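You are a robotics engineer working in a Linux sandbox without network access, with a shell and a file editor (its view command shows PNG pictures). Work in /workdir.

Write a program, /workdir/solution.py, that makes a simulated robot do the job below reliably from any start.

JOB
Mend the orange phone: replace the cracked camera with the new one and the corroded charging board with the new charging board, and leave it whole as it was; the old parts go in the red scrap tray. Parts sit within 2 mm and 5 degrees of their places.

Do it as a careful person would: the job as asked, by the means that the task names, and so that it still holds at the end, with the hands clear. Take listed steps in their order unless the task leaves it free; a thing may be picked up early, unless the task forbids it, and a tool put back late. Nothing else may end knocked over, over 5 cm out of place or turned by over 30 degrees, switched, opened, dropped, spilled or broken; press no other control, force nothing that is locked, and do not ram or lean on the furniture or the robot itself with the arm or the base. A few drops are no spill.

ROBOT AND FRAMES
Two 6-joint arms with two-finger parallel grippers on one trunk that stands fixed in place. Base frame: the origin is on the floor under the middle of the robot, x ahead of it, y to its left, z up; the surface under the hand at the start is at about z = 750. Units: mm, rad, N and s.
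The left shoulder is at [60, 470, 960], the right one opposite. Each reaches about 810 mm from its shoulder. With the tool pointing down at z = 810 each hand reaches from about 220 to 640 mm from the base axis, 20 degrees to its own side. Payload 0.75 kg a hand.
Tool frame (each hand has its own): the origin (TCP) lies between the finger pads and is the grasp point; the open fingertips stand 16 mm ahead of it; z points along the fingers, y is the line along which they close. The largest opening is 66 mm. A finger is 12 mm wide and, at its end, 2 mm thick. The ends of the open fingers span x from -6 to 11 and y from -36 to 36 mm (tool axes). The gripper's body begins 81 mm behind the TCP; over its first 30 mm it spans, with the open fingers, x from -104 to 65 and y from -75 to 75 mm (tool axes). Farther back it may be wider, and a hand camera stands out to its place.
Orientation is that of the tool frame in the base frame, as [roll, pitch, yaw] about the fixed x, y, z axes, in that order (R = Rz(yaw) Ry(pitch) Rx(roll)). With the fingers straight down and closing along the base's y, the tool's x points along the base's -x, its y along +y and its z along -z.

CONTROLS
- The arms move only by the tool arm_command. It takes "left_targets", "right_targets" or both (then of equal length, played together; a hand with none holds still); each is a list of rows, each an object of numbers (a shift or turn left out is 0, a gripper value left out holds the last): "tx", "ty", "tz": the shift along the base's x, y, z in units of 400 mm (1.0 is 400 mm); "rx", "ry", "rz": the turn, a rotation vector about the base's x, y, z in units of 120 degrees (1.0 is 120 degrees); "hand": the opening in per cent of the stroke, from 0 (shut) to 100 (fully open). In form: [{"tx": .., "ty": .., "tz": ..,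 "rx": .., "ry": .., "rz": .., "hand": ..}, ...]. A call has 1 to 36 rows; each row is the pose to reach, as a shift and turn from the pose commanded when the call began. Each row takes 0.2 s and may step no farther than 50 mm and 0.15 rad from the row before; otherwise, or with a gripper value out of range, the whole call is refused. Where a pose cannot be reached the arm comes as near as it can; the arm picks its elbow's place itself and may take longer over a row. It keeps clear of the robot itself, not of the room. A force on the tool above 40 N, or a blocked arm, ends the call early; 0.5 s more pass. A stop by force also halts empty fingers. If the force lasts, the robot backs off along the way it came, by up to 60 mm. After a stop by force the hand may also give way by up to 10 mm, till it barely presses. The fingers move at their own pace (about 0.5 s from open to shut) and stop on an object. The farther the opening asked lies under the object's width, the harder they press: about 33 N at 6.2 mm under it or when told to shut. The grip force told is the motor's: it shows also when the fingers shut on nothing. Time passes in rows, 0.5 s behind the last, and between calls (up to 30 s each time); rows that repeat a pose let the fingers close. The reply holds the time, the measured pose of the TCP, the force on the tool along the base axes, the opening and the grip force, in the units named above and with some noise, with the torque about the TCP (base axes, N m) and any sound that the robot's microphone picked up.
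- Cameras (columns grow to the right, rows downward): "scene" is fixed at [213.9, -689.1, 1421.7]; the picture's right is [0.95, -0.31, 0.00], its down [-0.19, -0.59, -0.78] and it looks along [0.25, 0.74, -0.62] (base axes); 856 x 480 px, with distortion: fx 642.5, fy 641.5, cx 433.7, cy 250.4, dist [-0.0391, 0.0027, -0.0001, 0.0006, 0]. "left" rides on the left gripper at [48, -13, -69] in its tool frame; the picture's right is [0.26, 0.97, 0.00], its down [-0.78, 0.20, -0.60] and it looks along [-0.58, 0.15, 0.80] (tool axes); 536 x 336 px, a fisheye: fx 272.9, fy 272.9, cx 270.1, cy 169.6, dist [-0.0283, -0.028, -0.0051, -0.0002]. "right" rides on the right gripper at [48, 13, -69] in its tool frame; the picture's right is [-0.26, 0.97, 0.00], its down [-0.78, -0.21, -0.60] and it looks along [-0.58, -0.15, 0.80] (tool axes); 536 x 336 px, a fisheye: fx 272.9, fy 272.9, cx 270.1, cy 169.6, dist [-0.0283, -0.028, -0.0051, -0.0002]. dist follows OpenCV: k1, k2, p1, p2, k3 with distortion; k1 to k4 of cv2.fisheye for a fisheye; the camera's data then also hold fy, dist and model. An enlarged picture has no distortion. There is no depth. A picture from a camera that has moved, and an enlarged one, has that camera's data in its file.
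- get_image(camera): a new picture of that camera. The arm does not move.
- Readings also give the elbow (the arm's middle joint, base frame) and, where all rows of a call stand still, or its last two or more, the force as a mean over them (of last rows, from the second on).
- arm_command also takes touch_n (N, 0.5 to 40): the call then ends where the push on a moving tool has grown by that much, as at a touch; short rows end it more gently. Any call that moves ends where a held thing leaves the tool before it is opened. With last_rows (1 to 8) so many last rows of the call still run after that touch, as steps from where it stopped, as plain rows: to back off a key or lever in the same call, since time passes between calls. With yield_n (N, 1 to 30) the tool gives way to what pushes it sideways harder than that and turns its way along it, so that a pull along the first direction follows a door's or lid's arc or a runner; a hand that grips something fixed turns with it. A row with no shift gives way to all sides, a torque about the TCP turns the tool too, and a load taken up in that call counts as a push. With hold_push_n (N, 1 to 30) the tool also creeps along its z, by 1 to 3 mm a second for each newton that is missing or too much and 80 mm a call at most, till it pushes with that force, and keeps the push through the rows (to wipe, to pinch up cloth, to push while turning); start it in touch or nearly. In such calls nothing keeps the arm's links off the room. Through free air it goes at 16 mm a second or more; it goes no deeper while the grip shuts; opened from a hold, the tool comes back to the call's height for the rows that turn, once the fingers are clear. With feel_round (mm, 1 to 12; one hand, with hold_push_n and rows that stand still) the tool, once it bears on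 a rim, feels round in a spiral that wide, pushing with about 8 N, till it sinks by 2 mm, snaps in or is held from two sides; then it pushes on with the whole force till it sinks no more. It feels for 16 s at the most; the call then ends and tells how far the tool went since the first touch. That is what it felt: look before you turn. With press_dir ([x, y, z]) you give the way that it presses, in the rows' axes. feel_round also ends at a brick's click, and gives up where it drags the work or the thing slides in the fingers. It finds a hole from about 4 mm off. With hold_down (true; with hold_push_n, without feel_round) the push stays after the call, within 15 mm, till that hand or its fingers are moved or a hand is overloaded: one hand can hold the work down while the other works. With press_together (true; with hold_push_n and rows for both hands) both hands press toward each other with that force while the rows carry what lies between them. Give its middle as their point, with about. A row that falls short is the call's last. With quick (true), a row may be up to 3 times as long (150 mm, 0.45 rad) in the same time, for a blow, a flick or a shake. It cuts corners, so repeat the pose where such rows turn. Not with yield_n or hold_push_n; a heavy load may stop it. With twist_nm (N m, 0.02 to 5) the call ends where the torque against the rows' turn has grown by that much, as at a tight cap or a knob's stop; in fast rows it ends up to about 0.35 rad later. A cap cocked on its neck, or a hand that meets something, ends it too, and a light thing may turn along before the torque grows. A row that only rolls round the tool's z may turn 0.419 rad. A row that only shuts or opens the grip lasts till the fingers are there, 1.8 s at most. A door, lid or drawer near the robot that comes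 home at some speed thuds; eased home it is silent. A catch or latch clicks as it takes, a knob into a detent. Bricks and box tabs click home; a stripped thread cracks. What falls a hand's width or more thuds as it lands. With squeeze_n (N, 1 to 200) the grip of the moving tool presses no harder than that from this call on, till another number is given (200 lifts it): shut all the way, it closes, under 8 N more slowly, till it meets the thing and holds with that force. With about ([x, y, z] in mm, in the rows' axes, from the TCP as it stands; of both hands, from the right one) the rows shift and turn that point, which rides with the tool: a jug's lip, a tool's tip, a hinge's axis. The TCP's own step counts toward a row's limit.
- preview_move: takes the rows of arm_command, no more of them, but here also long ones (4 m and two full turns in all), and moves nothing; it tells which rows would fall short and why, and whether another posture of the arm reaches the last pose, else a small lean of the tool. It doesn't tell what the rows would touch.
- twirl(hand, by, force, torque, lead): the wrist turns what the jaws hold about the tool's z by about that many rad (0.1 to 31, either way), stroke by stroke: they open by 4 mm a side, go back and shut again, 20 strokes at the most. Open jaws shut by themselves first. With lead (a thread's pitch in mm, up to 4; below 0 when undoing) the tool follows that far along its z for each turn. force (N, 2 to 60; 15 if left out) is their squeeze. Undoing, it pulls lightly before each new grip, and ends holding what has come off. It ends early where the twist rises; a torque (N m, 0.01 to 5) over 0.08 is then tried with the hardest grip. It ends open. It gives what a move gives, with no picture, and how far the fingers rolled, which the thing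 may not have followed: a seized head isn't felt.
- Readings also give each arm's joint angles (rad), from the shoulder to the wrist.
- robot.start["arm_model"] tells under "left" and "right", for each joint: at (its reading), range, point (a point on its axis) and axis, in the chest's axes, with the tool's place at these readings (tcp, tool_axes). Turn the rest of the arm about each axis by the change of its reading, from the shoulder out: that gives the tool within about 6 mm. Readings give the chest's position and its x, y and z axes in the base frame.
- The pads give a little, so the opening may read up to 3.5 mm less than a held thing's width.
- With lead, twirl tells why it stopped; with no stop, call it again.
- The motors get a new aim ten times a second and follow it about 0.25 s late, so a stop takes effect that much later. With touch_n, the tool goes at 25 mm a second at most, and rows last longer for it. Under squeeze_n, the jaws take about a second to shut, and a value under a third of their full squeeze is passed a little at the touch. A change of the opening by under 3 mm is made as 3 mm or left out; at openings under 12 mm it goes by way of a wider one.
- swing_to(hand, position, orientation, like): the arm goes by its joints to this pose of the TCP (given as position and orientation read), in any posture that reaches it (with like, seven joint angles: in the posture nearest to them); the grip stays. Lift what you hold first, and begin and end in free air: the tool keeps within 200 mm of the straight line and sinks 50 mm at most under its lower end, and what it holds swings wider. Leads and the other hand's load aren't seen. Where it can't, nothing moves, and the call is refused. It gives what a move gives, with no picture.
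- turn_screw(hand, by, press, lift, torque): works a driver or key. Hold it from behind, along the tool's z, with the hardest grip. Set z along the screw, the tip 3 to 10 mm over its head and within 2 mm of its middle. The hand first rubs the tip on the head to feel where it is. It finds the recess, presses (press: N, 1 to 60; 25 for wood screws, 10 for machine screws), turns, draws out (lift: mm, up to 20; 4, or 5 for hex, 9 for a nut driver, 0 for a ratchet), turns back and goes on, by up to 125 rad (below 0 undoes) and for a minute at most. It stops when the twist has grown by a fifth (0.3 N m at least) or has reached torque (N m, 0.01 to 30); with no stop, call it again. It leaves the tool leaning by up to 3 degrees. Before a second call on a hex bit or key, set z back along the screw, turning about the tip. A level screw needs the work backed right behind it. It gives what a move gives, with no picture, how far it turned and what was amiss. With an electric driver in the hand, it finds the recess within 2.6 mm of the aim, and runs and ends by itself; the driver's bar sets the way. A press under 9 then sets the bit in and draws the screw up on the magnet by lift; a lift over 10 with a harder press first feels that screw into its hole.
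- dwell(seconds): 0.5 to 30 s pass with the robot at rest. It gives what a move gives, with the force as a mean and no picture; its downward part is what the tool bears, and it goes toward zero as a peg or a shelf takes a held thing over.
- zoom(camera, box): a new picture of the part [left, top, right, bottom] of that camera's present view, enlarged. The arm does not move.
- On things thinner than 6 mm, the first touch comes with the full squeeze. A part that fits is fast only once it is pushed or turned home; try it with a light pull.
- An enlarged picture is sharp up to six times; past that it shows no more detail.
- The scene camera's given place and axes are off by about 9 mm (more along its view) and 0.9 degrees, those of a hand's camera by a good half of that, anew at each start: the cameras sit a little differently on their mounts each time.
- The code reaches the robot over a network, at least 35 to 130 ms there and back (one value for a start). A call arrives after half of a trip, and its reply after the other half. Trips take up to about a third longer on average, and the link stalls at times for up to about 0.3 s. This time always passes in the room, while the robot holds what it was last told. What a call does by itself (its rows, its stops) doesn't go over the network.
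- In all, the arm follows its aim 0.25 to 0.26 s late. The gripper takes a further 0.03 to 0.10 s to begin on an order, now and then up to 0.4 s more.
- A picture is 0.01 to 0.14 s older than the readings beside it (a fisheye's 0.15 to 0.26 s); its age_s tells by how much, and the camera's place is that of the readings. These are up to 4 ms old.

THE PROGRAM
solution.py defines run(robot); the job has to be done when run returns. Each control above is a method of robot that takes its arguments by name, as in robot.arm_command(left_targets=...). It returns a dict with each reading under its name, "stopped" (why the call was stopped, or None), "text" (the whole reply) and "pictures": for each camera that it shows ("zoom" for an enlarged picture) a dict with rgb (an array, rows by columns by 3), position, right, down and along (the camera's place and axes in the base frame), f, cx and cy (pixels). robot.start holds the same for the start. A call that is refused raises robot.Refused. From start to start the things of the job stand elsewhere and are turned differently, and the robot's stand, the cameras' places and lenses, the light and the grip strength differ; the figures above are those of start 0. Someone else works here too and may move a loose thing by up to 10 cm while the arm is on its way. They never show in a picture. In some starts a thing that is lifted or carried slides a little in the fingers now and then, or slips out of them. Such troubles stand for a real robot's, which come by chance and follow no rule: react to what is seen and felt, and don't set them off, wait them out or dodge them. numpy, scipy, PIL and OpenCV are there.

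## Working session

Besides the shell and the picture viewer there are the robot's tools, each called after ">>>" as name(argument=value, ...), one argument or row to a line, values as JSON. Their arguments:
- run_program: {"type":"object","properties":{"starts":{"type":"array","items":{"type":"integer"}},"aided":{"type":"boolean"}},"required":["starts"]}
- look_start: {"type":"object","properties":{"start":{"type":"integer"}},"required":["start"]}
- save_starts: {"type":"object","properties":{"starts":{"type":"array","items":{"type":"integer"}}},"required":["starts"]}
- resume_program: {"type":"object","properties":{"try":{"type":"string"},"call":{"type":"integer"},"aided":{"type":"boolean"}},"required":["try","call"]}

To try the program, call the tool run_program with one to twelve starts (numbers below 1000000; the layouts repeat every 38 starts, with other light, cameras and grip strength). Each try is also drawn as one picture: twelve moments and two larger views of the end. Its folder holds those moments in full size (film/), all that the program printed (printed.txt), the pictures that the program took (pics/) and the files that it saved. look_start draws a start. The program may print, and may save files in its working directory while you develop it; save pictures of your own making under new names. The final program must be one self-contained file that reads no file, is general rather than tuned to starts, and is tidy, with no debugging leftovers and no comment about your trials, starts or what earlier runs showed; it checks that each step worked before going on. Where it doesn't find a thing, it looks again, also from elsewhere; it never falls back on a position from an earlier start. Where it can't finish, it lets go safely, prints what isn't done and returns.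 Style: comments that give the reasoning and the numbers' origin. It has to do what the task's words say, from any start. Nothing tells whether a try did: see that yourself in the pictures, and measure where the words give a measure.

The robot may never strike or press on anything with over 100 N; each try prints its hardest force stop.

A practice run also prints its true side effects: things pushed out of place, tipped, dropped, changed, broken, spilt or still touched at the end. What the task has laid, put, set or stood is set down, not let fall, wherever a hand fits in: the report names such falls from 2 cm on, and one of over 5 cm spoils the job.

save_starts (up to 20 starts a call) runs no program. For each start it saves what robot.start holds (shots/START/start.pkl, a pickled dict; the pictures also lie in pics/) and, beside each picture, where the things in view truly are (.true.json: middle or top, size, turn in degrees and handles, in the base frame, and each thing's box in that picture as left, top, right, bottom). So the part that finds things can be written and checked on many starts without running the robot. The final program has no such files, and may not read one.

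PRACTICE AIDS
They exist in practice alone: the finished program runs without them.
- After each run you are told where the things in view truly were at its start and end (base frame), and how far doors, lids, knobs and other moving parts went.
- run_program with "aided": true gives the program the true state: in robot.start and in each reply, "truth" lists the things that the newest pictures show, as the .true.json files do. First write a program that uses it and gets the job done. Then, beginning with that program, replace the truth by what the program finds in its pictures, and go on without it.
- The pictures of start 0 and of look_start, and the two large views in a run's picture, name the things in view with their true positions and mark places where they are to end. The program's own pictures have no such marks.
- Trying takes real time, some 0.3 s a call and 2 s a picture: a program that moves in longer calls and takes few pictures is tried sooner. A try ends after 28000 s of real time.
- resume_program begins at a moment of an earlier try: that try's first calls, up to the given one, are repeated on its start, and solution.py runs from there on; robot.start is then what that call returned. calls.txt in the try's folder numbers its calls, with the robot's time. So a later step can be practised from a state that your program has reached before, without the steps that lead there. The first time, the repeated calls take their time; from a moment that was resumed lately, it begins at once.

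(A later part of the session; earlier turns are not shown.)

>>> run_program(
  starts=[37,1018,1019,1020,1021,1022,1023,1024,1025,1028,1034,1041],
  aided=true,
)

```text
start 37: the program ran to its end; ended at 975 s after 621 calls; force stops 0; side effects: none; picture: runs/048_start37/film.png
truly, at the start (base frame, mm): phone chassis middle [450.0, -94.0, 782.0], turned -90.0 degrees; new camera middle [401.0, 51.0, 764.0], turned -90.0 degrees; new charging board middle [339.0, 51.0, 763.0], turned -90.0 degrees; phone back middle [450.0, -94.0, 786.0], turned -90.0 degrees; red scrap tray top [509.0, 44.0, 754.0], turned 175.0 degrees; battery cell middle [325.0, -355.0, 763.0], turned -90.0 degrees; battery cell middle [325.0, -389.0, 763.0], turned -90.0 degrees; contact plate middle [440.0, -400.0, 762.0], turned -90.0 degrees; battery cell middle [325.0, -423.0, 763.0], turned -90.0 degrees; battery cell middle [325.0, -457.0, 763.0], turned -90.0 degrees; cell spacer middle [545.0, -400.0, 760.0], turned -90.0 degrees; scrap tray middle [509.0, 44.0, 760.0], turned 175.0 degrees; battery cell middle [325.0, -491.0, 763.0], turned -90.0 degrees; cleaning caddy middle [450.0, 247.0, 761.0], turned -90.0 degrees; battery cell middle [325.0, -525.0, 763.0], turned -90.0 degrees
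truly, at the end (base frame, mm): phone chassis middle [450.0, -94.0, 782.0], turned -90.0 degrees; new camera middle [501.0, -77.0, 786.0], turned -90.0 degrees; new charging board middle [428.0, -94.0, 785.0], turned -90.0 degrees; phone back middle [450.0, -94.0, 786.0], turned -90.0 degrees; cracked camera middle [483.0, 13.0, 757.0], turned -60.0 degrees; corroded charging board middle [514.0, 44.0, 756.0], turned -135.0 degrees; red scrap tray top [509.0, 44.0, 754.0], turned 175.0 degrees; battery cell middle [325.0, -355.0, 763.0], turned -90.0 degrees; battery cell middle [325.0, -389.0, 763.0], turned -90.0 degrees; battery cell middle [325.0, -423.0, 763.0], turned -90.0 degrees; battery cell middle [325.0, -457.0, 763.0], turned -90.0 degrees; contact plate middle [440.0, -400.0, 762.0], turned -90.0 degrees; cleaning caddy middle [450.0, 247.0, 761.0], turned -90.0 degrees; battery cell middle [325.0, -491.0, 763.0], turned -90.0 degrees; battery cell middle [325.0, -525.0, 763.0], turned -90.0 degrees; cell spacer middle [545.0, -400.0, 760.0], turned -90.0 degrees
Trying again: the new camera does not click in
The phone is mended.

start 1018: the program ran to its end; ended at 909 s after 568 calls; force stops 0; side effects: none; picture: runs/048_start1018/film.png
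truly, at the start (base frame, mm): phone chassis middle [450.0, -194.0, 782.0], turned -90.0 degrees; new camera middle [401.0, -49.0, 764.0], turned -90.0 degrees; new charging board middle [339.0, -49.0, 763.0], turned -90.0 degrees; phone back middle [450.0, -194.0, 786.0], turned -90.0 degrees; red scrap tray top [519.0, -71.0, 754.0], turned -168.0 degrees; battery cell middle [325.0, -455.0, 763.0], turned -90.0 degrees; battery cell middle [325.0, -489.0, 763.0], turned -90.0 degrees; cleaning caddy middle [450.0, 147.0, 761.0], turned -90.0 degrees; scrap tray middle [519.0, -71.0, 760.0], turned -168.0 degrees; battery cell middle [325.0, -523.0, 763.0], turned -90.0 degrees; contact plate middle [440.0, -500.0, 762.0], turned -90.0 degrees; battery cell middle [325.0, -557.0, 763.0], turned -90.0 degrees; battery cell middle [325.0, -591.0, 763.0], turned -90.0 degrees; cell spacer middle [545.0, -500.0, 760.0], turned -90.0 degrees; battery cell middle [325.0, -625.0, 763.0], turned -90.0 degrees; power bank foot middle [465.0, -665.0, 762.0], turned -90.0 degrees
truly, at the end (base frame, mm): phone chassis middle [450.0, -194.0, 782.0], turned -90.0 degrees; new camera middle [501.0, -177.0, 786.0], turned -90.0 degrees; new charging board middle [428.0, -194.0, 785.0], turned -90.0 degrees; phone back middle [450.0, -194.0, 786.0], turned -90.0 degrees; cracked camera middle [493.0, -106.0, 757.0], turned -75.0 degrees; corroded charging board middle [524.0, -61.0, 756.0], turned -30.0 degrees; red scrap tray top [519.0, -71.0, 754.0], turned -168.0 degrees; battery cell middle [325.0, -455.0, 763.0], turned -90.0 degrees; battery cell middle [325.0, -489.0, 763.0], turned -90.0 degrees; polishing cloth middle [437.0, 439.0, 769.0], its own corners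 [[398.0, 439.0, 751.0], [456.0, 363.0, 751.0], [380.0, 464.0, 776.0], [455.0, 559.0, 751.0]], 23% lying open; cleaning caddy middle [450.0, 147.0, 761.0], turned -90.0 degrees; battery cell middle [325.0, -523.0, 763.0], turned -90.0 degrees; contact plate middle [440.0, -500.0, 762.0], turned -90.0 degrees; battery cell middle [325.0, -557.0, 763.0], turned -90.0 degrees; battery cell middle [325.0, -591.0, 763.0], turned -90.0 degrees; cell spacer middle [545.0, -500.0, 760.0], turned -90.0 degrees
Trying again: stopped in row 8 (right hand): the held thing left the tool; the commanded pose is now the measured one
Trying again: stopped in row 33 (right hand): the held thing left the tool; the commanded pose is now the measured one
The phone is mended.

start 1019: the program ran to its end; ended at 975 s after 595 calls; force stops 0; side effects: none; picture: runs/048_start1019/film.png
truly, at the start (base frame, mm): phone chassis middle [450.0, -94.0, 782.0], turned -90.0 degrees; new camera middle [401.0, 51.0, 764.0], turned -90.0 degrees; new charging board middle [337.0, 50.0, 763.0], turned -92.0 degrees; phone back middle [450.0, -94.0, 786.0], turned -90.0 degrees; red scrap tray top [520.0, 51.0, 754.0], turned -90.0 degrees; battery cell middle [325.0, -355.0, 763.0], turned -90.0 degrees; battery cell middle [325.0, -389.0, 763.0], turned -90.0 degrees; cleaning caddy middle [450.0, 247.0, 761.0], turned -90.0 degrees; scrap tray middle [520.0, 51.0, 760.0], turned -90.0 degrees; battery cell middle [325.0, -423.0, 763.0], turned -90.0 degrees; contact plate middle [440.0, -400.0, 762.0], turned -90.0 degrees; battery cell middle [325.0, -457.0, 763.0], turned -90.0 degrees; battery cell middle [325.0, -491.0, 763.0], turned -90.0 degrees; cell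 spacer middle [545.0, -400.0, 760.0], turned -90.0 degrees
truly, at the end (base frame, mm): phone chassis middle [450.0, -94.0, 782.0], turned -90.0 degrees; new camera middle [501.0, -77.0, 786.0], turned -89.0 degrees; new charging board middle [428.0, -94.0, 785.0], turned -90.0 degrees; phone back middle [450.0, -94.0, 786.0], turned -90.0 degrees; cracked camera middle [492.0, 34.0, 757.0], turned -45.0 degrees; corroded charging board middle [532.0, 45.0, 756.0], turned -135.0 degrees; red scrap tray top [520.0, 52.0, 754.0], turned -90.0 degrees; battery cell middle [325.0, -355.0, 763.0], turned -90.0 degrees; battery cell middle [325.0, -389.0, 763.0], turned -90.0 degrees; battery cell middle [325.0, -423.0, 763.0], turned -90.0 degrees; battery cell middle [325.0, -457.0, 763.0], turned -90.0 degrees; cleaning caddy middle [450.0, 247.0, 761.0], turned -90.0 degrees; contact plate middle [440.0, -400.0, 762.0], turned -90.0 degrees; battery cell middle [325.0, -491.0, 763.0], turned -90.0 degrees; battery cell middle [325.0, -525.0, 763.0], turned -90.0 degrees; polishing cloth middle [437.0, 539.0, 769.0], its own corners [[398.0, 539.0, 751.0], [456.0, 463.0, 751.0], [380.0, 564.0, 776.0], [455.0, 659.0, 751.0]], 23% lying open
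Trying again: stopped in row 21 (right hand): the held thing left the tool; the commanded pose is now the measured one
Trying again: stopped in row 16 (right hand): the held thing left the tool; the commanded pose is now the measured one
Trying again: stopped in row 9 (right hand): the held thing left the tool; the commanded pose is now the measured one
Trying again: the fingers do not get round the corroded charging board
Trying again: stopped in row 11 (right hand): the held thing left the tool; the commanded pose is now the measured one
The phone is mended.

start 1020: the program ran to its end; ended at 891 s after 551 calls; force stops 0; side effects: none; picture: runs/048_start1020/film.png
truly, at the start (base frame, mm): phone chassis middle [450.0, -94.0, 782.0], turned -90.0 degrees; new camera middle [401.0, 51.0, 764.0], turned -90.0 degrees; new charging board middle [339.0, 51.0, 763.0], turned -90.0 degrees; phone back middle [450.0, -94.0, 786.0], turned -90.0 degrees; cracked camera middle [501.0, -77.0, 786.0], turned -90.0 degrees; red scrap tray top [519.0, 61.0, 754.0], turned -170.0 degrees; battery cell middle [325.0, -355.0, 763.0], turned -90.0 degrees; battery cell middle [325.0, -389.0, 763.0], turned -90.0 degrees; battery cell middle [325.0, -423.0, 763.0], turned -90.0 degrees; contact plate middle [440.0, -400.0, 762.0], turned -90.0 degrees; scrap tray middle [519.0, 61.0, 760.0], turned -170.0 degrees; battery cell middle [325.0, -457.0, 763.0], turned -90.0 degrees; cleaning caddy middle [450.0, 247.0, 761.0], turned -90.0 degrees; cell spacer middle [545.0, -400.0, 760.0], turned -90.0 degrees; battery cell middle [325.0, -491.0, 763.0], turned -90.0 degrees
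truly, at the end (base frame, mm): phone chassis middle [450.0, -94.0, 782.0], turned -90.0 degrees; new camera middle [501.0, -77.0, 786.0], turned -90.0 degrees; new charging board middle [428.0, -94.0, 785.0], turned -90.0 degrees; phone back middle [450.0, -94.0, 786.0], turned -90.0 degrees; cracked camera middle [505.0, 28.0, 757.0], turned -44.0 degrees; corroded charging board middle [524.0, 66.0, 756.0], turned -135.0 degrees; red scrap tray top [519.0, 61.0, 754.0], turned -170.0 degrees; battery cell middle [325.0, -355.0, 763.0], turned -90.0 degrees; battery cell middle [325.0, -389.0, 763.0], turned -90.0 degrees; battery cell middle [325.0, -423.0, 763.0], turned -90.0 degrees; battery cell middle [325.0, -457.0, 763.0], turned -90.0 degrees; contact plate middle [440.0, -400.0, 762.0], turned -90.0 degrees; cleaning caddy middle [450.0, 247.0, 761.0], turned -90.0 degrees; battery cell middle [325.0, -491.0, 763.0], turned -90.0 degrees; battery cell middle [325.0, -525.0, 763.0], turned -90.0 degrees; cell spacer middle [545.0, -400.0, 760.0], turned -90.0 degrees
Trying again: stopped in row 11 (right hand): the held thing left the tool; the commanded pose is now the measured one
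The phone is mended.

start 1021: the program ran to its end; ended at 728 s after 452 calls; force stops 0; side effects: none; picture: runs/048_start1021/film.png
truly, at the start (base frame, mm): phone chassis middle [450.0, -144.0, 782.0], turned -90.0 degrees; new camera middle [401.0, 1.0, 764.0], turned -90.0 degrees; new charging board middle [339.0, 1.0, 763.0], turned -90.0 degrees; phone back middle [450.0, -144.0, 786.0], turned -90.0 degrees; cracked camera middle [501.0, -127.0, 786.0], turned -90.0 degrees; red scrap tray top [520.0, 1.0, 754.0], turned -90.0 degrees; contact plate middle [440.0, -450.0, 762.0], turned -90.0 degrees; battery cell middle [325.0, -405.0, 763.0], turned -90.0 degrees; battery cell middle [325.0, -439.0, 763.0], turned -90.0 degrees; cell spacer middle [545.0, -450.0, 760.0], turned -90.0 degrees; battery cell middle [325.0, -473.0, 763.0], turned -90.0 degrees; battery cell middle [325.0, -507.0, 763.0], turned -90.0 degrees; scrap tray middle [520.0, 1.0, 760.0], turned -90.0 degrees; cleaning caddy middle [450.0, 197.0, 761.0], turned -90.0 degrees; battery cell middle [325.0, -541.0, 763.0], turned -90.0 degrees; battery cell middle [325.0, -575.0, 763.0], turned -90.0 degrees
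truly, at the end (base frame, mm): phone chassis middle [450.0, -144.0, 782.0], turned -90.0 degrees; new camera middle [501.0, -127.0, 786.0], turned -90.0 degrees; new charging board middle [428.0, -144.0, 785.0], turned -90.0 degrees; phone back middle [450.0, -144.0, 786.0], turned -90.0 degrees; cracked camera middle [486.0, -19.0, 757.0], turned -60.0 degrees; corroded charging board middle [530.0, 5.0, 756.0], turned -60.0 degrees; red scrap tray top [520.0, 1.0, 754.0], turned -90.0 degrees; battery cell middle [325.0, -405.0, 763.0], turned -90.0 degrees; battery cell middle [325.0, -439.0, 763.0], turned -90.0 degrees; battery cell middle [325.0, -473.0, 763.0], turned -90.0 degrees; cleaning caddy middle [450.0, 197.0, 761.0], turned -90.0 degrees; contact plate middle [440.0, -450.0, 762.0], turned -90.0 degrees; battery cell middle [325.0, -507.0, 763.0], turned -90.0 degrees; polishing cloth middle [437.0, 489.0, 769.0], its own corners [[398.0, 489.0, 751.0], [456.0, 413.0, 751.0], [380.0, 514.0, 776.0], [455.0, 609.0, 751.0]], 23% lying open; battery cell middle [325.0, -541.0, 763.0], turned -90.0 degrees; battery cell middle [325.0, -575.0, 763.0], turned -90.0 degrees
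The phone is mended.

start 1022: the program ran to its end; ended at 1120 s after 678 calls; force stops 0; side effects: none; picture: runs/048_start1022/film.png
truly, at the start (base frame, mm): phone chassis middle [500.0, -144.0, 782.0], turned -90.0 degrees; new camera middle [451.0, 1.0, 764.0], turned -90.0 degrees; new charging board middle [389.0, 1.0, 763.0], turned -90.0 degrees; phone back middle [500.0, -144.0, 786.0], turned -90.0 degrees; red scrap tray top [563.0, -16.0, 754.0], turned 90.0 degrees; scrap tray middle [563.0, -16.0, 760.0], turned 90.0 degrees; cleaning caddy middle [500.0, 197.0, 761.0], turned -90.0 degrees; battery cell middle [375.0, -405.0, 763.0], turned -90.0 degrees; battery cell middle [375.0, -439.0, 763.0], turned -90.0 degrees; battery cell middle [375.0, -473.0, 763.0], turned -90.0 degrees; contact plate middle [490.0, -450.0, 762.0], turned -90.0 degrees; battery cell middle [375.0, -507.0, 763.0], turned -90.0 degrees; battery cell middle [375.0, -541.0, 763.0], turned -90.0 degrees; battery cell middle [375.0, -575.0, 763.0], turned -90.0 degrees; cell spacer middle [595.0, -450.0, 760.0], turned -90.0 degrees; power bank foot middle [515.0, -615.0, 762.0], turned -90.0 degrees
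truly, at the end (base frame, mm): phone chassis middle [500.0, -144.0, 782.0], turned -90.0 degrees; new camera middle [551.0, -127.0, 786.0], turned -90.0 degrees; new charging board middle [478.0, -144.0, 785.0], turned -90.0 degrees; phone back middle [500.0, -144.0, 786.0], turned -91.0 degrees; cracked camera middle [528.0, -36.0, 757.0], turned -60.0 degrees; corroded charging board middle [573.0, -10.0, 756.0], turned -60.0 degrees; red scrap tray top [563.0, -16.0, 754.0], turned 90.0 degrees; battery cell middle [375.0, -405.0, 763.0], turned -90.0 degrees; battery cell middle [375.0, -439.0, 763.0], turned -90.0 degrees; battery cell middle [375.0, -473.0, 763.0], turned -90.0 degrees; battery cell middle [375.0, -507.0, 763.0], turned -90.0 degrees; contact plate middle [490.0, -450.0, 762.0], turned -90.0 degrees; cleaning caddy middle [500.0, 197.0, 761.0], turned -90.0 degrees; battery cell middle [375.0, -541.0, 763.0], turned -90.0 degrees; polishing cloth middle [487.0, 489.0, 769.0], its own corners [[448.0, 489.0, 751.0], [506.0, 413.0, 751.0], [430.0, 514.0, 776.0], [505.0, 609.0, 751.0]], 23% lying open; battery cell middle [375.0, -575.0, 763.0], turned -90.0 degrees
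Trying again: the new charging board does not click in
Trying again: the new charging board is not where it was
Trying again: the new charging board is not where it was
Trying again: the new charging board is not where it was
Trying again: the new charging board is not where it was
Trying again: the new charging board is not where it was
Trying again: the new charging board is not where it was
Trying again: the new charging board is not where it was
Trying again: the new charging board is not where it was
The phone is mended.

start 1023: the program ran to its end; ended at 883 s after 544 calls; force stops 0; side effects: none; picture: runs/048_start1023/film.png
truly, at the start (base frame, mm): phone chassis middle [450.0, -94.0, 782.0], turned -90.0 degrees; new camera middle [401.0, 51.0, 764.0], turned -90.0 degrees; new charging board middle [339.0, 51.0, 763.0], turned -90.0 degrees; phone back middle [450.0, -94.0, 786.0], turned -90.0 degrees; red scrap tray top [520.0, 51.0, 754.0], turned -90.0 degrees; battery cell middle [325.0, -355.0, 763.0], turned -90.0 degrees; cleaning caddy middle [450.0, 247.0, 761.0], turned -90.0 degrees; scrap tray middle [520.0, 51.0, 760.0], turned -90.0 degrees; battery cell middle [325.0, -389.0, 763.0], turned -90.0 degrees; contact plate middle [440.0, -400.0, 762.0], turned -90.0 degrees; battery cell middle [325.0, -423.0, 763.0], turned -90.0 degrees; battery cell middle [325.0, -457.0, 763.0], turned -90.0 degrees; cell spacer middle [545.0, -400.0, 760.0], turned -90.0 degrees; battery cell middle [325.0, -491.0, 763.0], turned -90.0 degrees; battery cell middle [325.0, -525.0, 763.0], turned -90.0 degrees
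truly, at the end (base frame, mm): phone chassis middle [450.0, -94.0, 782.0], turned -90.0 degrees; new camera middle [501.0, -77.0, 786.0], turned -90.0 degrees; new charging board middle [428.0, -94.0, 785.0], turned -90.0 degrees; phone back middle [450.0, -94.0, 786.0], turned -90.0 degrees; cracked camera middle [489.0, 31.0, 757.0], turned -45.0 degrees; corroded charging board middle [530.0, 43.0, 756.0], turned -135.0 degrees; red scrap tray top [520.0, 51.0, 754.0], turned -90.0 degrees; battery cell middle [325.0, -355.0, 763.0], turned -90.0 degrees; battery cell middle [325.0, -389.0, 763.0], turned -90.0 degrees; battery cell middle [325.0, -423.0, 763.0], turned -90.0 degrees; battery cell middle [325.0, -457.0, 763.0], turned -90.0 degrees; contact plate middle [440.0, -400.0, 762.0], turned -90.0 degrees; cleaning caddy middle [450.0, 247.0, 761.0], turned -90.0 degrees; battery cell middle [325.0, -491.0, 763.0], turned -90.0 degrees; battery cell middle [325.0, -525.0, 763.0], turned -90.0 degrees; cell spacer middle [545.0, -400.0, 760.0], turned -90.0 degrees
The phone is mended.

start 1024: the program ran to its end; ended at 866 s after 547 calls; force stops 0; side effects: none; picture: runs/048_start1024/film.png
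truly, at the start (base frame, mm): phone chassis middle [450.0, -94.0, 782.0], turned -90.0 degrees; new camera middle [401.0, 51.0, 764.0], turned -90.0 degrees; new charging board middle [339.0, 51.0, 763.0], turned -90.0 degrees; phone back middle [450.0, -94.0, 786.0], turned -90.0 degrees; cracked camera middle [501.0, -77.0, 786.0], turned -90.0 degrees; red scrap tray top [520.0, 51.0, 754.0], turned -90.0 degrees; scrap tray middle [520.0, 51.0, 760.0], turned -90.0 degrees; cleaning caddy middle [450.0, 247.0, 761.0], turned -90.0 degrees; battery cell middle [325.0, -355.0, 763.0], turned -90.0 degrees; battery cell middle [325.0, -389.0, 763.0], turned -90.0 degrees; battery cell middle [325.0, -423.0, 763.0], turned -90.0 degrees; contact plate middle [440.0, -400.0, 762.0], turned -90.0 degrees; battery cell middle [325.0, -457.0, 763.0], turned -90.0 degrees; battery cell middle [325.0, -491.0, 763.0], turned -90.0 degrees; cell spacer middle [545.0, -400.0, 760.0], turned -90.0 degrees
truly, at the end (base frame, mm): phone chassis middle [450.0, -94.0, 782.0], turned -90.0 degrees; new camera middle [501.0, -77.0, 786.0], turned -91.0 degrees; new charging board middle [428.0, -94.0, 785.0], turned -90.0 degrees; phone back middle [450.0, -94.0, 786.0], turned -90.0 degrees; cracked camera middle [486.0, 23.0, 757.0], turned -15.0 degrees; corroded charging board middle [515.0, 55.0, 756.0], turned -105.0 degrees; red scrap tray top [520.0, 51.0, 754.0], turned -90.0 degrees; battery cell middle [325.0, -355.0, 763.0], turned -90.0 degrees; battery cell middle [325.0, -389.0, 763.0], turned -90.0 degrees; battery cell middle [325.0, -423.0, 763.0], turned -90.0 degrees; battery cell middle [325.0, -457.0, 763.0], turned -90.0 degrees; contact plate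 middle [440.0, -400.0, 762.0], turned -90.0 degrees; cleaning caddy middle [450.0, 247.0, 761.0], turned -90.0 degrees; battery cell middle [325.0, -491.0, 763.0], turned -90.0 degrees; battery cell middle [325.0, -525.0, 763.0], turned -90.0 degrees; cell spacer middle [545.0, -400.0, 760.0], turned -90.0 degrees
Trying again: stopped in row 7 (right hand): the held thing left the tool; the commanded pose is now the measured one
The phone is mended.

start 1025: the program ran to its end; ended at 883 s after 555 calls; force stops 0; side effects: none; picture: runs/048_start1025/film.png
truly, at the start (base frame, mm): phone chassis middle [450.0, -94.0, 782.0], turned -90.0 degrees; new camera middle [401.0, 51.0, 764.0], turned -90.0 degrees; new charging board middle [339.0, 51.0, 763.0], turned -90.0 degrees; phone back middle [450.0, -94.0, 786.0], turned -90.0 degrees; red scrap tray top [509.0, 44.0, 754.0], turned 175.0 degrees; scrap tray middle [509.0, 44.0, 760.0], turned 175.0 degrees; cleaning caddy middle [450.0, 247.0, 761.0], turned -90.0 degrees; battery cell middle [325.0, -355.0, 763.0], turned -90.0 degrees; battery cell middle [325.0, -389.0, 763.0], turned -90.0 degrees; contact plate middle [440.0, -400.0, 762.0], turned -90.0 degrees; battery cell middle [325.0, -423.0, 763.0], turned -90.0 degrees; battery cell middle [325.0, -457.0, 763.0], turned -90.0 degrees; cell spacer middle [545.0, -400.0, 760.0], turned -90.0 degrees; battery cell middle [325.0, -491.0, 763.0], turned -90.0 degrees; battery cell middle [325.0, -525.0, 763.0], turned -90.0 degrees; power bank foot middle [465.0, -565.0, 762.0], turned -90.0 degrees
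truly, at the end (base frame, mm): phone chassis middle [450.0, -94.0, 782.0], turned -90.0 degrees; new camera middle [501.0, -77.0, 786.0], turned -91.0 degrees; new charging board middle [428.0, -94.0, 785.0], turned -90.0 degrees; phone back middle [450.0, -94.0, 786.0], turned -90.0 degrees; cracked camera middle [490.0, 18.0, 757.0], turned -45.0 degrees; corroded charging board middle [514.0, 45.0, 756.0], turned -135.0 degrees; red scrap tray top [509.0, 44.0, 754.0], turned 175.0 degrees; battery cell middle [325.0, -355.0, 763.0], turned -90.0 degrees; battery cell middle [325.0, -389.0, 763.0], turned -90.0 degrees; battery cell middle [325.0, -423.0, 763.0], turned -90.0 degrees; battery cell middle [325.0, -457.0, 763.0], turned -90.0 degrees; contact plate middle [440.0, -400.0, 762.0], turned -90.0 degrees; cleaning caddy middle [450.0, 247.0, 761.0], turned -90.0 degrees; battery cell middle [325.0, -491.0, 763.0], turned -90.0 degrees; battery cell middle [325.0, -525.0, 763.0], turned -90.0 degrees; cell spacer middle [545.0, -400.0, 760.0], turned -90.0 degrees
The phone is mended.

start 1028: the program ran to its end; ended at 804 s after 495 calls; force stops 0; side effects: none; picture: runs/048_start1028/film.png
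truly, at the start (base frame, mm): phone chassis middle [450.0, -94.0, 782.0], turned -90.0 degrees; new camera middle [401.0, 51.0, 764.0], turned -90.0 degrees; new charging board middle [339.0, 51.0, 763.0], turned -90.0 degrees; phone back middle [450.0, -94.0, 786.0], turned -90.0 degrees; cracked camera middle [501.0, -77.0, 786.0], turned -90.0 degrees; red scrap tray top [520.0, 51.0, 754.0], turned -90.0 degrees; battery cell middle [325.0, -355.0, 763.0], turned -90.0 degrees; battery cell middle [325.0, -389.0, 763.0], turned -90.0 degrees; contact plate middle [440.0, -400.0, 762.0], turned -90.0 degrees; battery cell middle [325.0, -423.0, 763.0], turned -90.0 degrees; battery cell middle [325.0, -457.0, 763.0], turned -90.0 degrees; scrap tray middle [520.0, 51.0, 760.0], turned -90.0 degrees; cell spacer middle [545.0, -400.0, 760.0], turned -90.0 degrees; cleaning caddy middle [450.0, 247.0, 761.0], turned -90.0 degrees; battery cell middle [325.0, -491.0, 763.0], turned -90.0 degrees; battery cell middle [325.0, -525.0, 763.0], turned -90.0 degrees
truly, at the end (base frame, mm): phone chassis middle [450.0, -94.0, 782.0], turned -90.0 degrees; new camera middle [501.0, -77.0, 786.0], turned -89.0 degrees; new charging board middle [428.0, -94.0, 785.0], turned -90.0 degrees; phone back middle [450.0, -94.0, 786.0], turned -90.0 degrees; cracked camera middle [491.0, 33.0, 757.0], turned -45.0 degrees; corroded charging board middle [531.0, 46.0, 756.0], turned -135.0 degrees; red scrap tray top [520.0, 51.0, 754.0], turned -90.0 degrees; battery cell middle [325.0, -355.0, 763.0], turned -90.0 degrees; battery cell middle [325.0, -389.0, 763.0], turned -90.0 degrees; battery cell middle [325.0, -423.0, 763.0], turned -90.0 degrees; battery cell middle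 [325.0, -457.0, 763.0], turned -90.0 degrees; contact plate middle [440.0, -400.0, 762.0], turned -90.0 degrees; cleaning caddy middle [450.0, 247.0, 761.0], turned -90.0 degrees; battery cell middle [325.0, -491.0, 763.0], turned -90.0 degrees; battery cell middle [325.0, -525.0, 763.0], turned -90.0 degrees; cell spacer middle [545.0, -400.0, 760.0], turned -90.0 degrees
The phone is mended.

start 1034: the program ran to its end; ended at 903 s after 538 calls; force stops 0; side effects: none; picture: runs/048_start1034/film.png
truly, at the start (base frame, mm): phone chassis middle [450.0, -94.0, 782.0], turned -90.0 degrees; new camera middle [401.0, 51.0, 764.0], turned -90.0 degrees; new charging board middle [339.0, 51.0, 763.0], turned -90.0 degrees; phone back middle [450.0, -94.0, 786.0], turned -90.0 degrees; cracked camera middle [501.0, -77.0, 786.0], turned -90.0 degrees; red scrap tray top [520.0, 51.0, 754.0], turned -90.0 degrees; cleaning caddy middle [450.0, 247.0, 761.0], turned -90.0 degrees; scrap tray middle [520.0, 51.0, 760.0], turned -90.0 degrees; battery cell middle [325.0, -355.0, 763.0], turned -90.0 degrees; battery cell middle [325.0, -389.0, 763.0], turned -90.0 degrees; battery cell middle [325.0, -423.0, 763.0], turned -90.0 degrees; contact plate middle [440.0, -400.0, 762.0], turned -90.0 degrees
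truly, at the end (base frame, mm): phone chassis middle [450.0, -94.0, 782.0], turned -90.0 degrees; new camera middle [501.0, -77.0, 786.0], turned -90.0 degrees; new charging board middle [428.0, -94.0, 785.0], turned -90.0 degrees; phone back middle [450.0, -94.0, 786.0], turned -90.0 degrees; cracked camera middle [484.0, 26.0, 757.0], turned -30.0 degrees; corroded charging board middle [515.0, 50.0, 756.0], turned -119.0 degrees; red scrap tray top [520.0, 51.0, 754.0], turned -90.0 degrees; battery cell middle [325.0, -355.0, 763.0], turned -90.0 degrees; battery cell middle [325.0, -389.0, 763.0], turned -90.0 degrees; battery cell middle [325.0, -423.0, 763.0], turned -90.0 degrees; battery cell middle [325.0, -457.0, 763.0], turned -90.0 degrees; contact plate middle [440.0, -400.0, 762.0], turned -90.0 degrees; cleaning caddy middle [450.0, 247.0, 761.0], turned -90.0 degrees; battery cell middle [325.0, -491.0, 763.0], turned -90.0 degrees; battery cell middle [325.0, -525.0, 763.0], turned -90.0 degrees; cell spacer middle [545.0, -400.0, 760.0], turned -90.0 degrees
Trying again: the corroded charging board is not where it was
The phone is mended.

start 1041: the program ran to its end; ended at 852 s after 518 calls; force stops 0; side effects: none; picture: runs/048_start1041/film.png
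truly, at the start (base frame, mm): phone chassis middle [450.0, -94.0, 782.0], turned -90.0 degrees; new camera middle [401.0, 51.0, 764.0], turned -90.0 degrees; new charging board middle [339.0, 51.0, 763.0], turned -90.0 degrees; phone back middle [450.0, -94.0, 786.0], turned -90.0 degrees; cracked camera middle [501.0, -77.0, 786.0], turned -90.0 degrees; red scrap tray top [520.0, 51.0, 754.0], turned -90.0 degrees; scrap tray middle [520.0, 51.0, 760.0], turned -90.0 degrees; cleaning caddy middle [450.0, 247.0, 761.0], turned -90.0 degrees; battery cell middle [325.0, -355.0, 763.0], turned -90.0 degrees; battery cell middle [325.0, -389.0, 763.0], turned -90.0 degrees; battery cell middle [325.0, -423.0, 763.0], turned -90.0 degrees; contact plate middle [440.0, -400.0, 762.0], turned -90.0 degrees; battery cell middle [325.0, -457.0, 763.0], turned -90.0 degrees
truly, at the end (base frame, mm): phone chassis middle [450.0, -94.0, 782.0], turned -90.0 degrees; new camera middle [501.0, -77.0, 786.0], turned -90.0 degrees; new charging board middle [428.0, -94.0, 785.0], turned -90.0 degrees; phone back middle [450.0, -94.0, 786.0], turned -90.0 degrees; cracked camera middle [490.0, 31.0, 757.0], turned -45.0 degrees; corroded charging board middle [529.0, 47.0, 756.0], turned -135.0 degrees; red scrap tray top [520.0, 51.0, 754.0], turned -90.0 degrees; battery cell middle [325.0, -355.0, 763.0], turned -90.0 degrees; battery cell middle [325.0, -389.0, 763.0], turned -90.0 degrees; battery cell middle [325.0, -423.0, 763.0], turned -90.0 degrees; battery cell middle [325.0, -457.0, 763.0], turned -90.0 degrees; contact plate middle [440.0, -400.0, 762.0], turned -90.0 degrees; cleaning caddy middle [450.0, 247.0, 761.0], turned -90.0 degrees; battery cell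 middle [325.0, -491.0, 763.0], turned -90.0 degrees; battery cell middle [325.0, -525.0, 763.0], turned -90.0 degrees; cell spacer middle [545.0, -400.0, 760.0], turned -90.0 degrees
The phone is mended.
```

```bash
cd /workdir; grep -h "squares\|mount" runs/048_*/out.txt | cut -c1-110; n=$(grep -n "STEP 5" runs/048_start1022/out.txt | cut -d: -f1); tail -n +$n runs/048_start1022/out.txt | grep -v "spot\|located\|settle" | cut -c1-170 | head -95
```

```text
[9] mount [ 48.96  12.38 -71.73] [-0.17  0.09 -0.21] 0.9513888888888888
[9] mount [ 49.5   12.03 -68.18] [-0.2   0.   -0.02] 0.9347222222222222
[285] mount [ 41.46 -14.77 -66.41] [-0.13 -0.05 -0.29] 0.9680555555555556
[286] squares [0.22 0.23 0.24 0.23 0.86 0.36 0.18 0.31 0.25]
[9] mount [ 44.32  11.33 -61.02] [ 0.42  0.16 -0.22] 0.9402777777777778
[252] mount [ 39.08 -13.01 -66.05] [ 0.41 -0.27 -0.14] 0.9152777777777777
[253] squares [0.19 0.32 0.21 0.27 0.83 0.39 0.18 0.3  0.21]
[9] mount [ 49.05  17.87 -77.6 ] [-0.15 -0.04  0.41] 0.9472222222222222
[9] mount [ 47.89  11.73 -58.32] [0.47 0.26 0.1 ] 0.975
[9] mount [ 46.4   10.68 -66.43] [-0.22  0.3  -0.54] 0.9375
[260] mount [ 51.37 -19.34 -66.88] [ 0.15  0.16 -0.3 ] 0.9194444444444444
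[261] squares [0.19 0.26 0.2  0.33 0.82 0.35 0.24 0.29 0.22]
[9] mount [ 45.54   9.69 -61.76] [0.43 0.31 0.25] 0.9402777777777778
[299] mount [ 42.46 -17.62 -66.45] [ 0.11  0.07 -0.03] 0.9666666666666667
[300] squares [0.18 0.25 0.19 0.29 0.8  0.33 0.21 0.28 0.17]
[9] mount [ 50.49  14.63 -73.  ] [ 0.4  -0.23 -0.66] 0.9166666666666666
[263] mount [ 40.39 -10.42 -69.9 ] [ 0.33 -0.4  -0.64] 0.9277777777777778
[264] squares [0.18 0.28 0.25 0.28 0.83 0.38 0.16 0.26 0.17]
[9] mount [ 53.84  13.89 -72.3 ] [ 0.4  -0.22  0.25] 0.9152777777777777
[253] mount [ 52.2  -16.21 -71.11] [ 0.56 -0.31  0.26] 0.9277777777777778
[254] squares [0.15 0.29 0.23 0.28 0.83 0.37 0.19 0.28 0.18]
[9] mount [ 47.64  15.96 -76.13] [0.42 0.29 0.19] 0.9402777777777778
[271] mount [ 42.68  -8.83 -68.47] [ 0.67 -0.02 -0.63] 0.9347222222222222
[272] squares [0.21 0.32 0.27 0.34 0.88 0.39 0.18 0.3  0.19]
[9] mount [ 46.02  11.4  -70.77] [ 0.34 -0.15 -0.14] 0.9291666666666667
[274] mount [ 50.19 -12.2  -71.15] [ 0.15 -0.64 -0.05] 0.9291666666666667
[275] squares [0.19 0.3  0.25 0.3  0.93 0.38 0.19 0.32 0.25]
[9] mount [ 48.    17.15 -81.91] [ 0.   -0.21 -0.14] 0.9486111111111111
[367] mount [ 46.51  -9.28 -72.93] [ 0.18  0.04 -0.38] 0.9444444444444444
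[368] squares [0.22 0.26 0.2  0.27 0.82 0.33 0.14 0.25 0.17]
[241] ==== STEP 5 new charging board in the phone real 695
[241] PLAN in the phone right grip [-48.   0.] 0 lean 0 new charging board [-21.85  -0.    32.8 ] yaw -0.0 tilt 0.0 off [ 0. -0.  0.]  0.2
[245] see new charging board [-109.97  144.55   11.01] yaw -0.0 tilt 0.0 |true [-111.  145.   11.] 0 0 0.90
[248] see new charging board [-109.98  144.57   11.  ] yaw 0.0 tilt 0.0 |true [-111.  145.   11.] 0 0 0.91
[256]    down [-0.09  0.34 -0.77] [-0.04  0.31 -0.08]
[257] gripped 18.8 [-0.39 -1.1   0.4 ]
[259] load new charging board [-110.82  143.44   11.5 ] yaw -0.8 tilt 0.5 |true [-111.  144.   11.] -1 0 0.89 [-0.34 -0.02  0.19  0.14 -0.49 -0.69]
[263] load new charging board [-111.37  142.89   23.81] yaw -0.7 tilt 0.5 |true [-112.  143.   23.] -1 0 0.93 [-0.23  0.02 -0.05 -0.02 -0.15  0.01]
[266] load new charging board [-23.37   0.65  42.19] yaw 0.3 tilt 0.1 off [-1.52  0.65  9.39] |true [-23.   1.  42.] 0 0 0.42 [ 0.21  0.   -0.24 -0.07 -0.15  0.03]
[270] load new charging board [-22.28  -0.24  38.96] yaw -0.2 tilt 0.2 off [-0.43 -0.24  6.16] |true [-22.   0.  39.] 0 0 0.39 [-0.05  0.01  0.07 -0.02  0.1  -0.02]
[282] sunk new charging board [-22.83  -0.49  33.31] yaw 0.0 tilt 0.4 off [-0.98 -0.49  0.51] |true [-22.   0.  39.] 0 0 0.00
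[283] bear 5 [ 0.2  0.  -0.3] [5.4 4.5 9.6]
[284] bear 9 [ 0.2  0.  -0.3] [ 1.9  2.9 14.4]
[285] bear 14 [ 0.3 -0.1 -0.4] [ 2.5  2.5 18. ]
[286] bear 20 [ 0.3  -0.09 -0.51] [ 3.4  4.4 24. ]
[289] load new charging board [-21.67   0.13  35.44] yaw 0.1 tilt 0.6 off [0.18 0.13 2.64] |true [-22.   0.  35.] 0 1 0.36 [-0.19  0.    0.32 -0.2   0.53  0.05]
[292] load new charging board [-20.78   0.99  45.29] yaw 0.1 tilt 0.2 off [ 1.07  0.99 12.49] |true [-21.   1.  45.] 0 0 0.61 [ 0.12 -0.01 -0.13 -0.27  0.08  0.07]
[295] load new charging board [-22.47   0.42  38.44] yaw 0.0 tilt 0.4 off [-0.62  0.42  5.64] |true [-23.   0.  38.] 0 1 0.38 [-0.08  0.06  0.12 -0.05  0.27  0.03]
[307] sunk new charging board [-21.46   0.59  33.48] yaw 0.3 tilt 0.4 off [0.39 0.59 0.68] |true [-23.   0.  38.] 0 1 1.00
[308] bear 5 [-0.   -0.1  -0.11] [-0.9  0.7  6.2]
[309] bear 9 [ 0.  -0.2 -0.3] [-4.  -3.1 12.3]
[310] bear 14 [ 0.1 -0.2 -0.4] [-4.9 -2.5 17.7]
[311] bear 20 [ 0.1 -0.2 -0.5] [ 0.4  0.7 22.1]
[314] load new charging board [-22.26   0.43  34.04] yaw 0.6 tilt 0.2 off [-0.41  0.43  1.24] |true [-22.   1.  34.] 1 0 0.46 [-0.31  0.02  0.47 -0.21 -0.02  0.06]
[322] bear 9 [ 0.2   0.   -0.21] [-1.2  0.5 11.9]
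[323] bear 15 [ 0.29 -0.09 -0.22] [ 6.   4.7 17.3]
[324] bear 22 [ 0.29 -0.1  -0.31] [-2.2 -0.5 22.3]
[327] MISHAP the new charging board does not click in
[336] inspected new charging board [-22.12  -1.01  34.13] yaw -1.6 tilt 0.3 off [-0.27 -1.01  1.33] |true [-22.  -1.  34.] -2 0 0.79
[336] PLAN in the phone right grip [-48.   0.] 0 lean 0 new charging board [-21.85  -0.    32.8 ] yaw -0.0 tilt 0.0 off [ 0. -0.  0.]  1.7
[339] see new charging board [-22.06  -1.08  34.12] yaw -1.6 tilt 0.3 off [-0.21 -1.08  1.32] |true [-22.  -1.  34.] -2 0 0.58
[342] see new charging board [-22.07  -1.09  34.13] yaw -1.6 tilt 0.3 off [-0.22 -1.09  1.33] |true [-22.  -1.  34.] -2 0 0.50
[342] MISHAP the new charging board is not where it was
[351] inspected new charging board [-22.11  -1.01  34.16] yaw -1.6 tilt 0.3 off [-0.26 -1.01  1.36] |true [-22.  -1.  34.] -2 0 0.81
[351] PLAN in the phone right grip [-48.   0.] 0 lean 0 new charging board [-21.85  -0.    32.8 ] yaw -0.0 tilt 0.0 off [ 0. -0.  0.]  3.2
[354] see new charging board [-22.06  -1.08  34.13] yaw -1.6 tilt 0.3 off [-0.21 -1.08  1.33] |true [-22.  -1.  34.] -2 0 0.53
[354] MISHAP the new charging board is not where it was
[363] inspected new charging board [-22.12  -1.01  34.14] yaw -1.6 tilt 0.3 off [-0.27 -1.01  1.34] |true [-22.  -1.  34.] -2 0 0.79
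[363] PLAN in the phone right grip [-48.   0.] 0 lean 0 new charging board [-21.85  -0.    32.8 ] yaw -0.0 tilt 0.0 off [ 0. -0.  0.]  4.7
[366] see new charging board [-22.06  -1.09  34.12] yaw -1.6 tilt 0.3 off [-0.21 -1.09  1.32] |true [-22.  -1.  34.] -2 0 0.63
[369] see new charging board [-22.07  -1.1   34.1 ] yaw -1.6 tilt 0.3 off [-0.22 -1.1   1.3 ] |true [-22.  -1.  34.] -2 0 0.51
[369] MISHAP the new charging board is not where it was
[378] inspected new charging board [-22.12  -1.    34.14] yaw -1.6 tilt 0.3 off [-0.27 -1.    1.34] |true [-22.  -1.  34.] -2 0 0.80
[378] PLAN in the phone right grip [-48.   0.] 0 lean 0 new charging board [-21.85  -0.    32.8 ] yaw -0.0 tilt 0.0 off [ 0. -0.  0.]  6.2
[381] see new charging board [-22.06  -1.07  34.13] yaw -1.6 tilt 0.3 off [-0.21 -1.07  1.33] |true [-22.  -1.  34.] -2 0 0.59
[384] see new charging board [-22.08  -1.06  34.14] yaw -1.7 tilt 0.3 off [-0.23 -1.06  1.34] |true [-22.  -1.  34.] -2 0 0.49
[384] MISHAP the new charging board is not where it was
[393] inspected new charging board [-22.13  -1.02  34.17] yaw -1.7 tilt 0.3 off [-0.28 -1.02  1.37] |true [-22.  -1.  34.] -2 0 0.79
[393] PLAN in the phone right grip [-48.   0.] 0 lean 0 new charging board [-21.85  -0.    32.8 ] yaw -0.0 tilt 0.0 off [ 0. -0.  0.]  7.7
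[396] see new charging board [-22.05  -1.08  34.14] yaw -1.6 tilt 0.3 off [-0.2  -1.08  1.34] |true [-22.  -1.  34.] -2 0 0.62
[399] see new charging board [-22.08  -1.05  34.14] yaw -1.6 tilt 0.3 off [-0.23 -1.05  1.34] |true [-22.  -1.  34.] -2 0 0.50
[399] MISHAP the new charging board is not where it was
[408] inspected new charging board [-22.13  -1.01  34.17] yaw -1.7 tilt 0.4 off [-0.28 -1.01  1.37] |true [-22.  -1.  34.] -2 0 0.81
[408] PLAN in the phone right grip [-48.   0.] 0 lean 0 new charging board [-21.85  -0.    32.8 ] yaw -0.0 tilt 0.0 off [ 0. -0.  0.]  9.2
[411] see new charging board [-22.06  -1.06  34.15] yaw -1.6 tilt 0.4 off [-0.21 -1.06  1.35] |true [-22.  -1.  34.] -2 0 0.52
[411] MISHAP the new charging board is not where it was
[420] inspected new charging board [-22.13  -1.01  34.15] yaw -1.6 tilt 0.3 off [-0.28 -1.01  1.35] |true [-22.  -1.  34.] -2 0 0.78
[420] PLAN in the phone right grip [-48.   0.] 0 lean 0 new charging board [-21.85  -0.    32.8 ] yaw -0.0 tilt 0.0 off [ 0. -0.  0.]  10.7
[423] see new charging board [-22.04  -1.08  34.13] yaw -1.6 tilt 0.3 off [-0.19 -1.08  1.33] |true [-22.  -1.  34.] -2 0 0.51
[423] MISHAP the new charging board is not where it was
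[432] inspected new charging board [-22.12  -1.01  34.14] yaw -1.6 tilt 0.3 off [-0.27 -1.01  1.34] |true [-22.  -1.  34.] -2 0 0.78
[432] PLAN in the phone right grip [-48.   0.] 0 lean 0 new charging board [-21.85  -0.    32.8 ] yaw -0.0 tilt 0.0 off [ 0. -0.  0.]  12.2
[435] see new charging board [-22.06  -1.09  34.12] yaw -1.6 tilt 0.3 off [-0.21 -1.09  1.32] |true [-22.  -1.  34.] -2 0 0.56
[438] see new charging board [-22.07  -1.07  34.13] yaw -1.6 tilt 0.3 off [-0.22 -1.07  1.33] |true [-22.  -1.  34.] -2 0 0.49
[438] MISHAP the new charging board is not where it was
[447] inspected new charging board [-22.12  -1.01  34.15] yaw -1.6 tilt 0.3 off [-0.27 -1.01  1.35] |true [-22.  -1.  34.] -2 0 0.79
[447] PLAN in the phone right grip [-48.   0.] 0 lean 0 new charging board [-21.85  -0.    32.8 ] yaw -0.0 tilt 0.0 off [ 0. -0.  0.]  13.7
[450] see new charging board [-22.05  -1.09  34.13] yaw -1.6 tilt 0.3 off [-0.2  -1.09  1.33] |true [-22.  -1.  34.] -2 0 0.60
[453] see new charging board [-22.06  -1.08  34.11] yaw -1.6 tilt 0.3 off [-0.21 -1.08  1.31] |true [-22.  -1.  34.] -2 0 0.56
[455]    down [-0.37  0.19 -1.12] [0.18 0.25 0.11]
[458] gripped 18.8 [-0.49 -0.1   0.11]
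[460] load new charging board [-22.61  -0.54  34.27] yaw -1.5 tilt 0.6 off [-0.76 -0.54  1.47] |true [-23.  -1.  34.] -2 0 0.36 [-0.22  0.08 -0.   -0.19  0.11  0.13]
[464] load new charging board [-22.49  -0.55  47.54] yaw -1.6 tilt 0.2 off [-0.64 -0.55 14.74] |true [-23.  -1.  48.] -2 0 0.52 [-0.05  0.06 -0.24  0.11 -0.13  0.05]
[467] load new charging board [-22.63   0.25  42.15] yaw 0.1 tilt 0.5 off [-0.78  0.25  9.35] |true [-23.   0.  42.] 0 1 0.47 [-0.07 -0.02  0.06 -0.02  0.04 -0.  ]
[473] load new charging board [-21.37   0.07  40.71] yaw 0.1 tilt 0.2 off [0.48 0.07 7.91] |true [-21.   0.  41.] 0 0 0.44 [ 0.01  0.01  0.   -0.01  0.01  0.  ]
[476]    TEXT ['heard: snap']
[476] sunk new charging board [-21.98  -0.06  32.58] yaw 0.0 tilt 0.2 off [-0.13 -0.06 -0.22] |true [-21.   0.  41.] 0 0 0.00
[480] see new charging board [-21.92   0.02  32.82] yaw 0.2 tilt 0.0 off [-0.07  0.02  0.02] |true [-22.   0.  33.] 0 0 0.77
[480] ==== STEP 4 mainboard cover in the phone real 1223
[480] PLAN in the phone right grip [46.  0.] 0 lean 6 mainboard cover [46.  -0.  33.1] yaw -0.0 tilt 0.0 off [ 0. -0.  0.]  1.8
[484] see mainboard cover [  30.71 -164.67   -0.27] yaw 90.4 tilt 0.2 |true [  31. -166.    0.] 90 0 1.00
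[487] see mainboard cover [  30.73 -164.65   -0.33] yaw 90.3 tilt 0.2 |true [  31. -166.    0.] 90 0 1.00
[491]    down [-0.8  -0.94  0.12] [-0.27  0.3   0.22]
[492] gripped 57.0 [0.5 0.5 0.3]
[494] load mainboard cover [  30.59 -164.46    0.81] yaw 90.6 tilt 0.5 |true [  30. -165.    1.] 91 0 0.99 [-0.26 -0.05  0.67 -0.25  0.11  0.01]
[498] load mainboard cover [  30.18 -164.42   13.62] yaw 90.7 tilt 0.3 |true [  30. -165.   14.] 91 0 0.93 [ 0.12 -0.03 -0.12  0.   -0.09 -0.  ]
[502] load mainboard cover [47.34  0.15 44.75] yaw -0.1 tilt 0.5 off [ 1.34  0.15 11.65] |true [47.  0. 45.] 0 1 0.84 [ 0.02  0.   -0.05 -0.23 -0.23 -0.  ]
[505] load mainboard cover [46.01 -0.45 40.2 ] yaw -0.1 tilt 0.1 off [ 0.01 -0.45  7.1 ] |true [46.  0. 40.] 0 0 0.79 [-0.13  0.05  0.18  0.04  0.16 -0.04]
[515] sunk mainboard cover [46.38  0.04 34.07] yaw 0.0 tilt 0.2 off [0.38 0.04 0.97] |true [46.  0. 40.] 0 0 0.00
[516]    TEXT ['heard: snap']
[516] bear 5 [-0.4  -0.39 -1.11] [9.9 6.1 7.6]
[520] see mainboard cover [45.98 -0.01 33.12] yaw 0.1 tilt 0.0 off [-0.02 -0.01  0.02] |true [46.  0. 33.] 0 0 0.93
[520] ==== STEP 3 speaker housing in the phone real 1299
[520] PLAN in the phone right grip [-50.7   0. ] 0 lean 0 speaker housing [-50.65  -0.    33.1 ] yaw -0.0 tilt 0.0 off [ 0. -0.  0.]  0.1
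[524] see speaker housing [ -89.06 -149.47    0.02] yaw 30.1 tilt 0.1 |true [ -90. -150.    0.] 30 0 0.88
```

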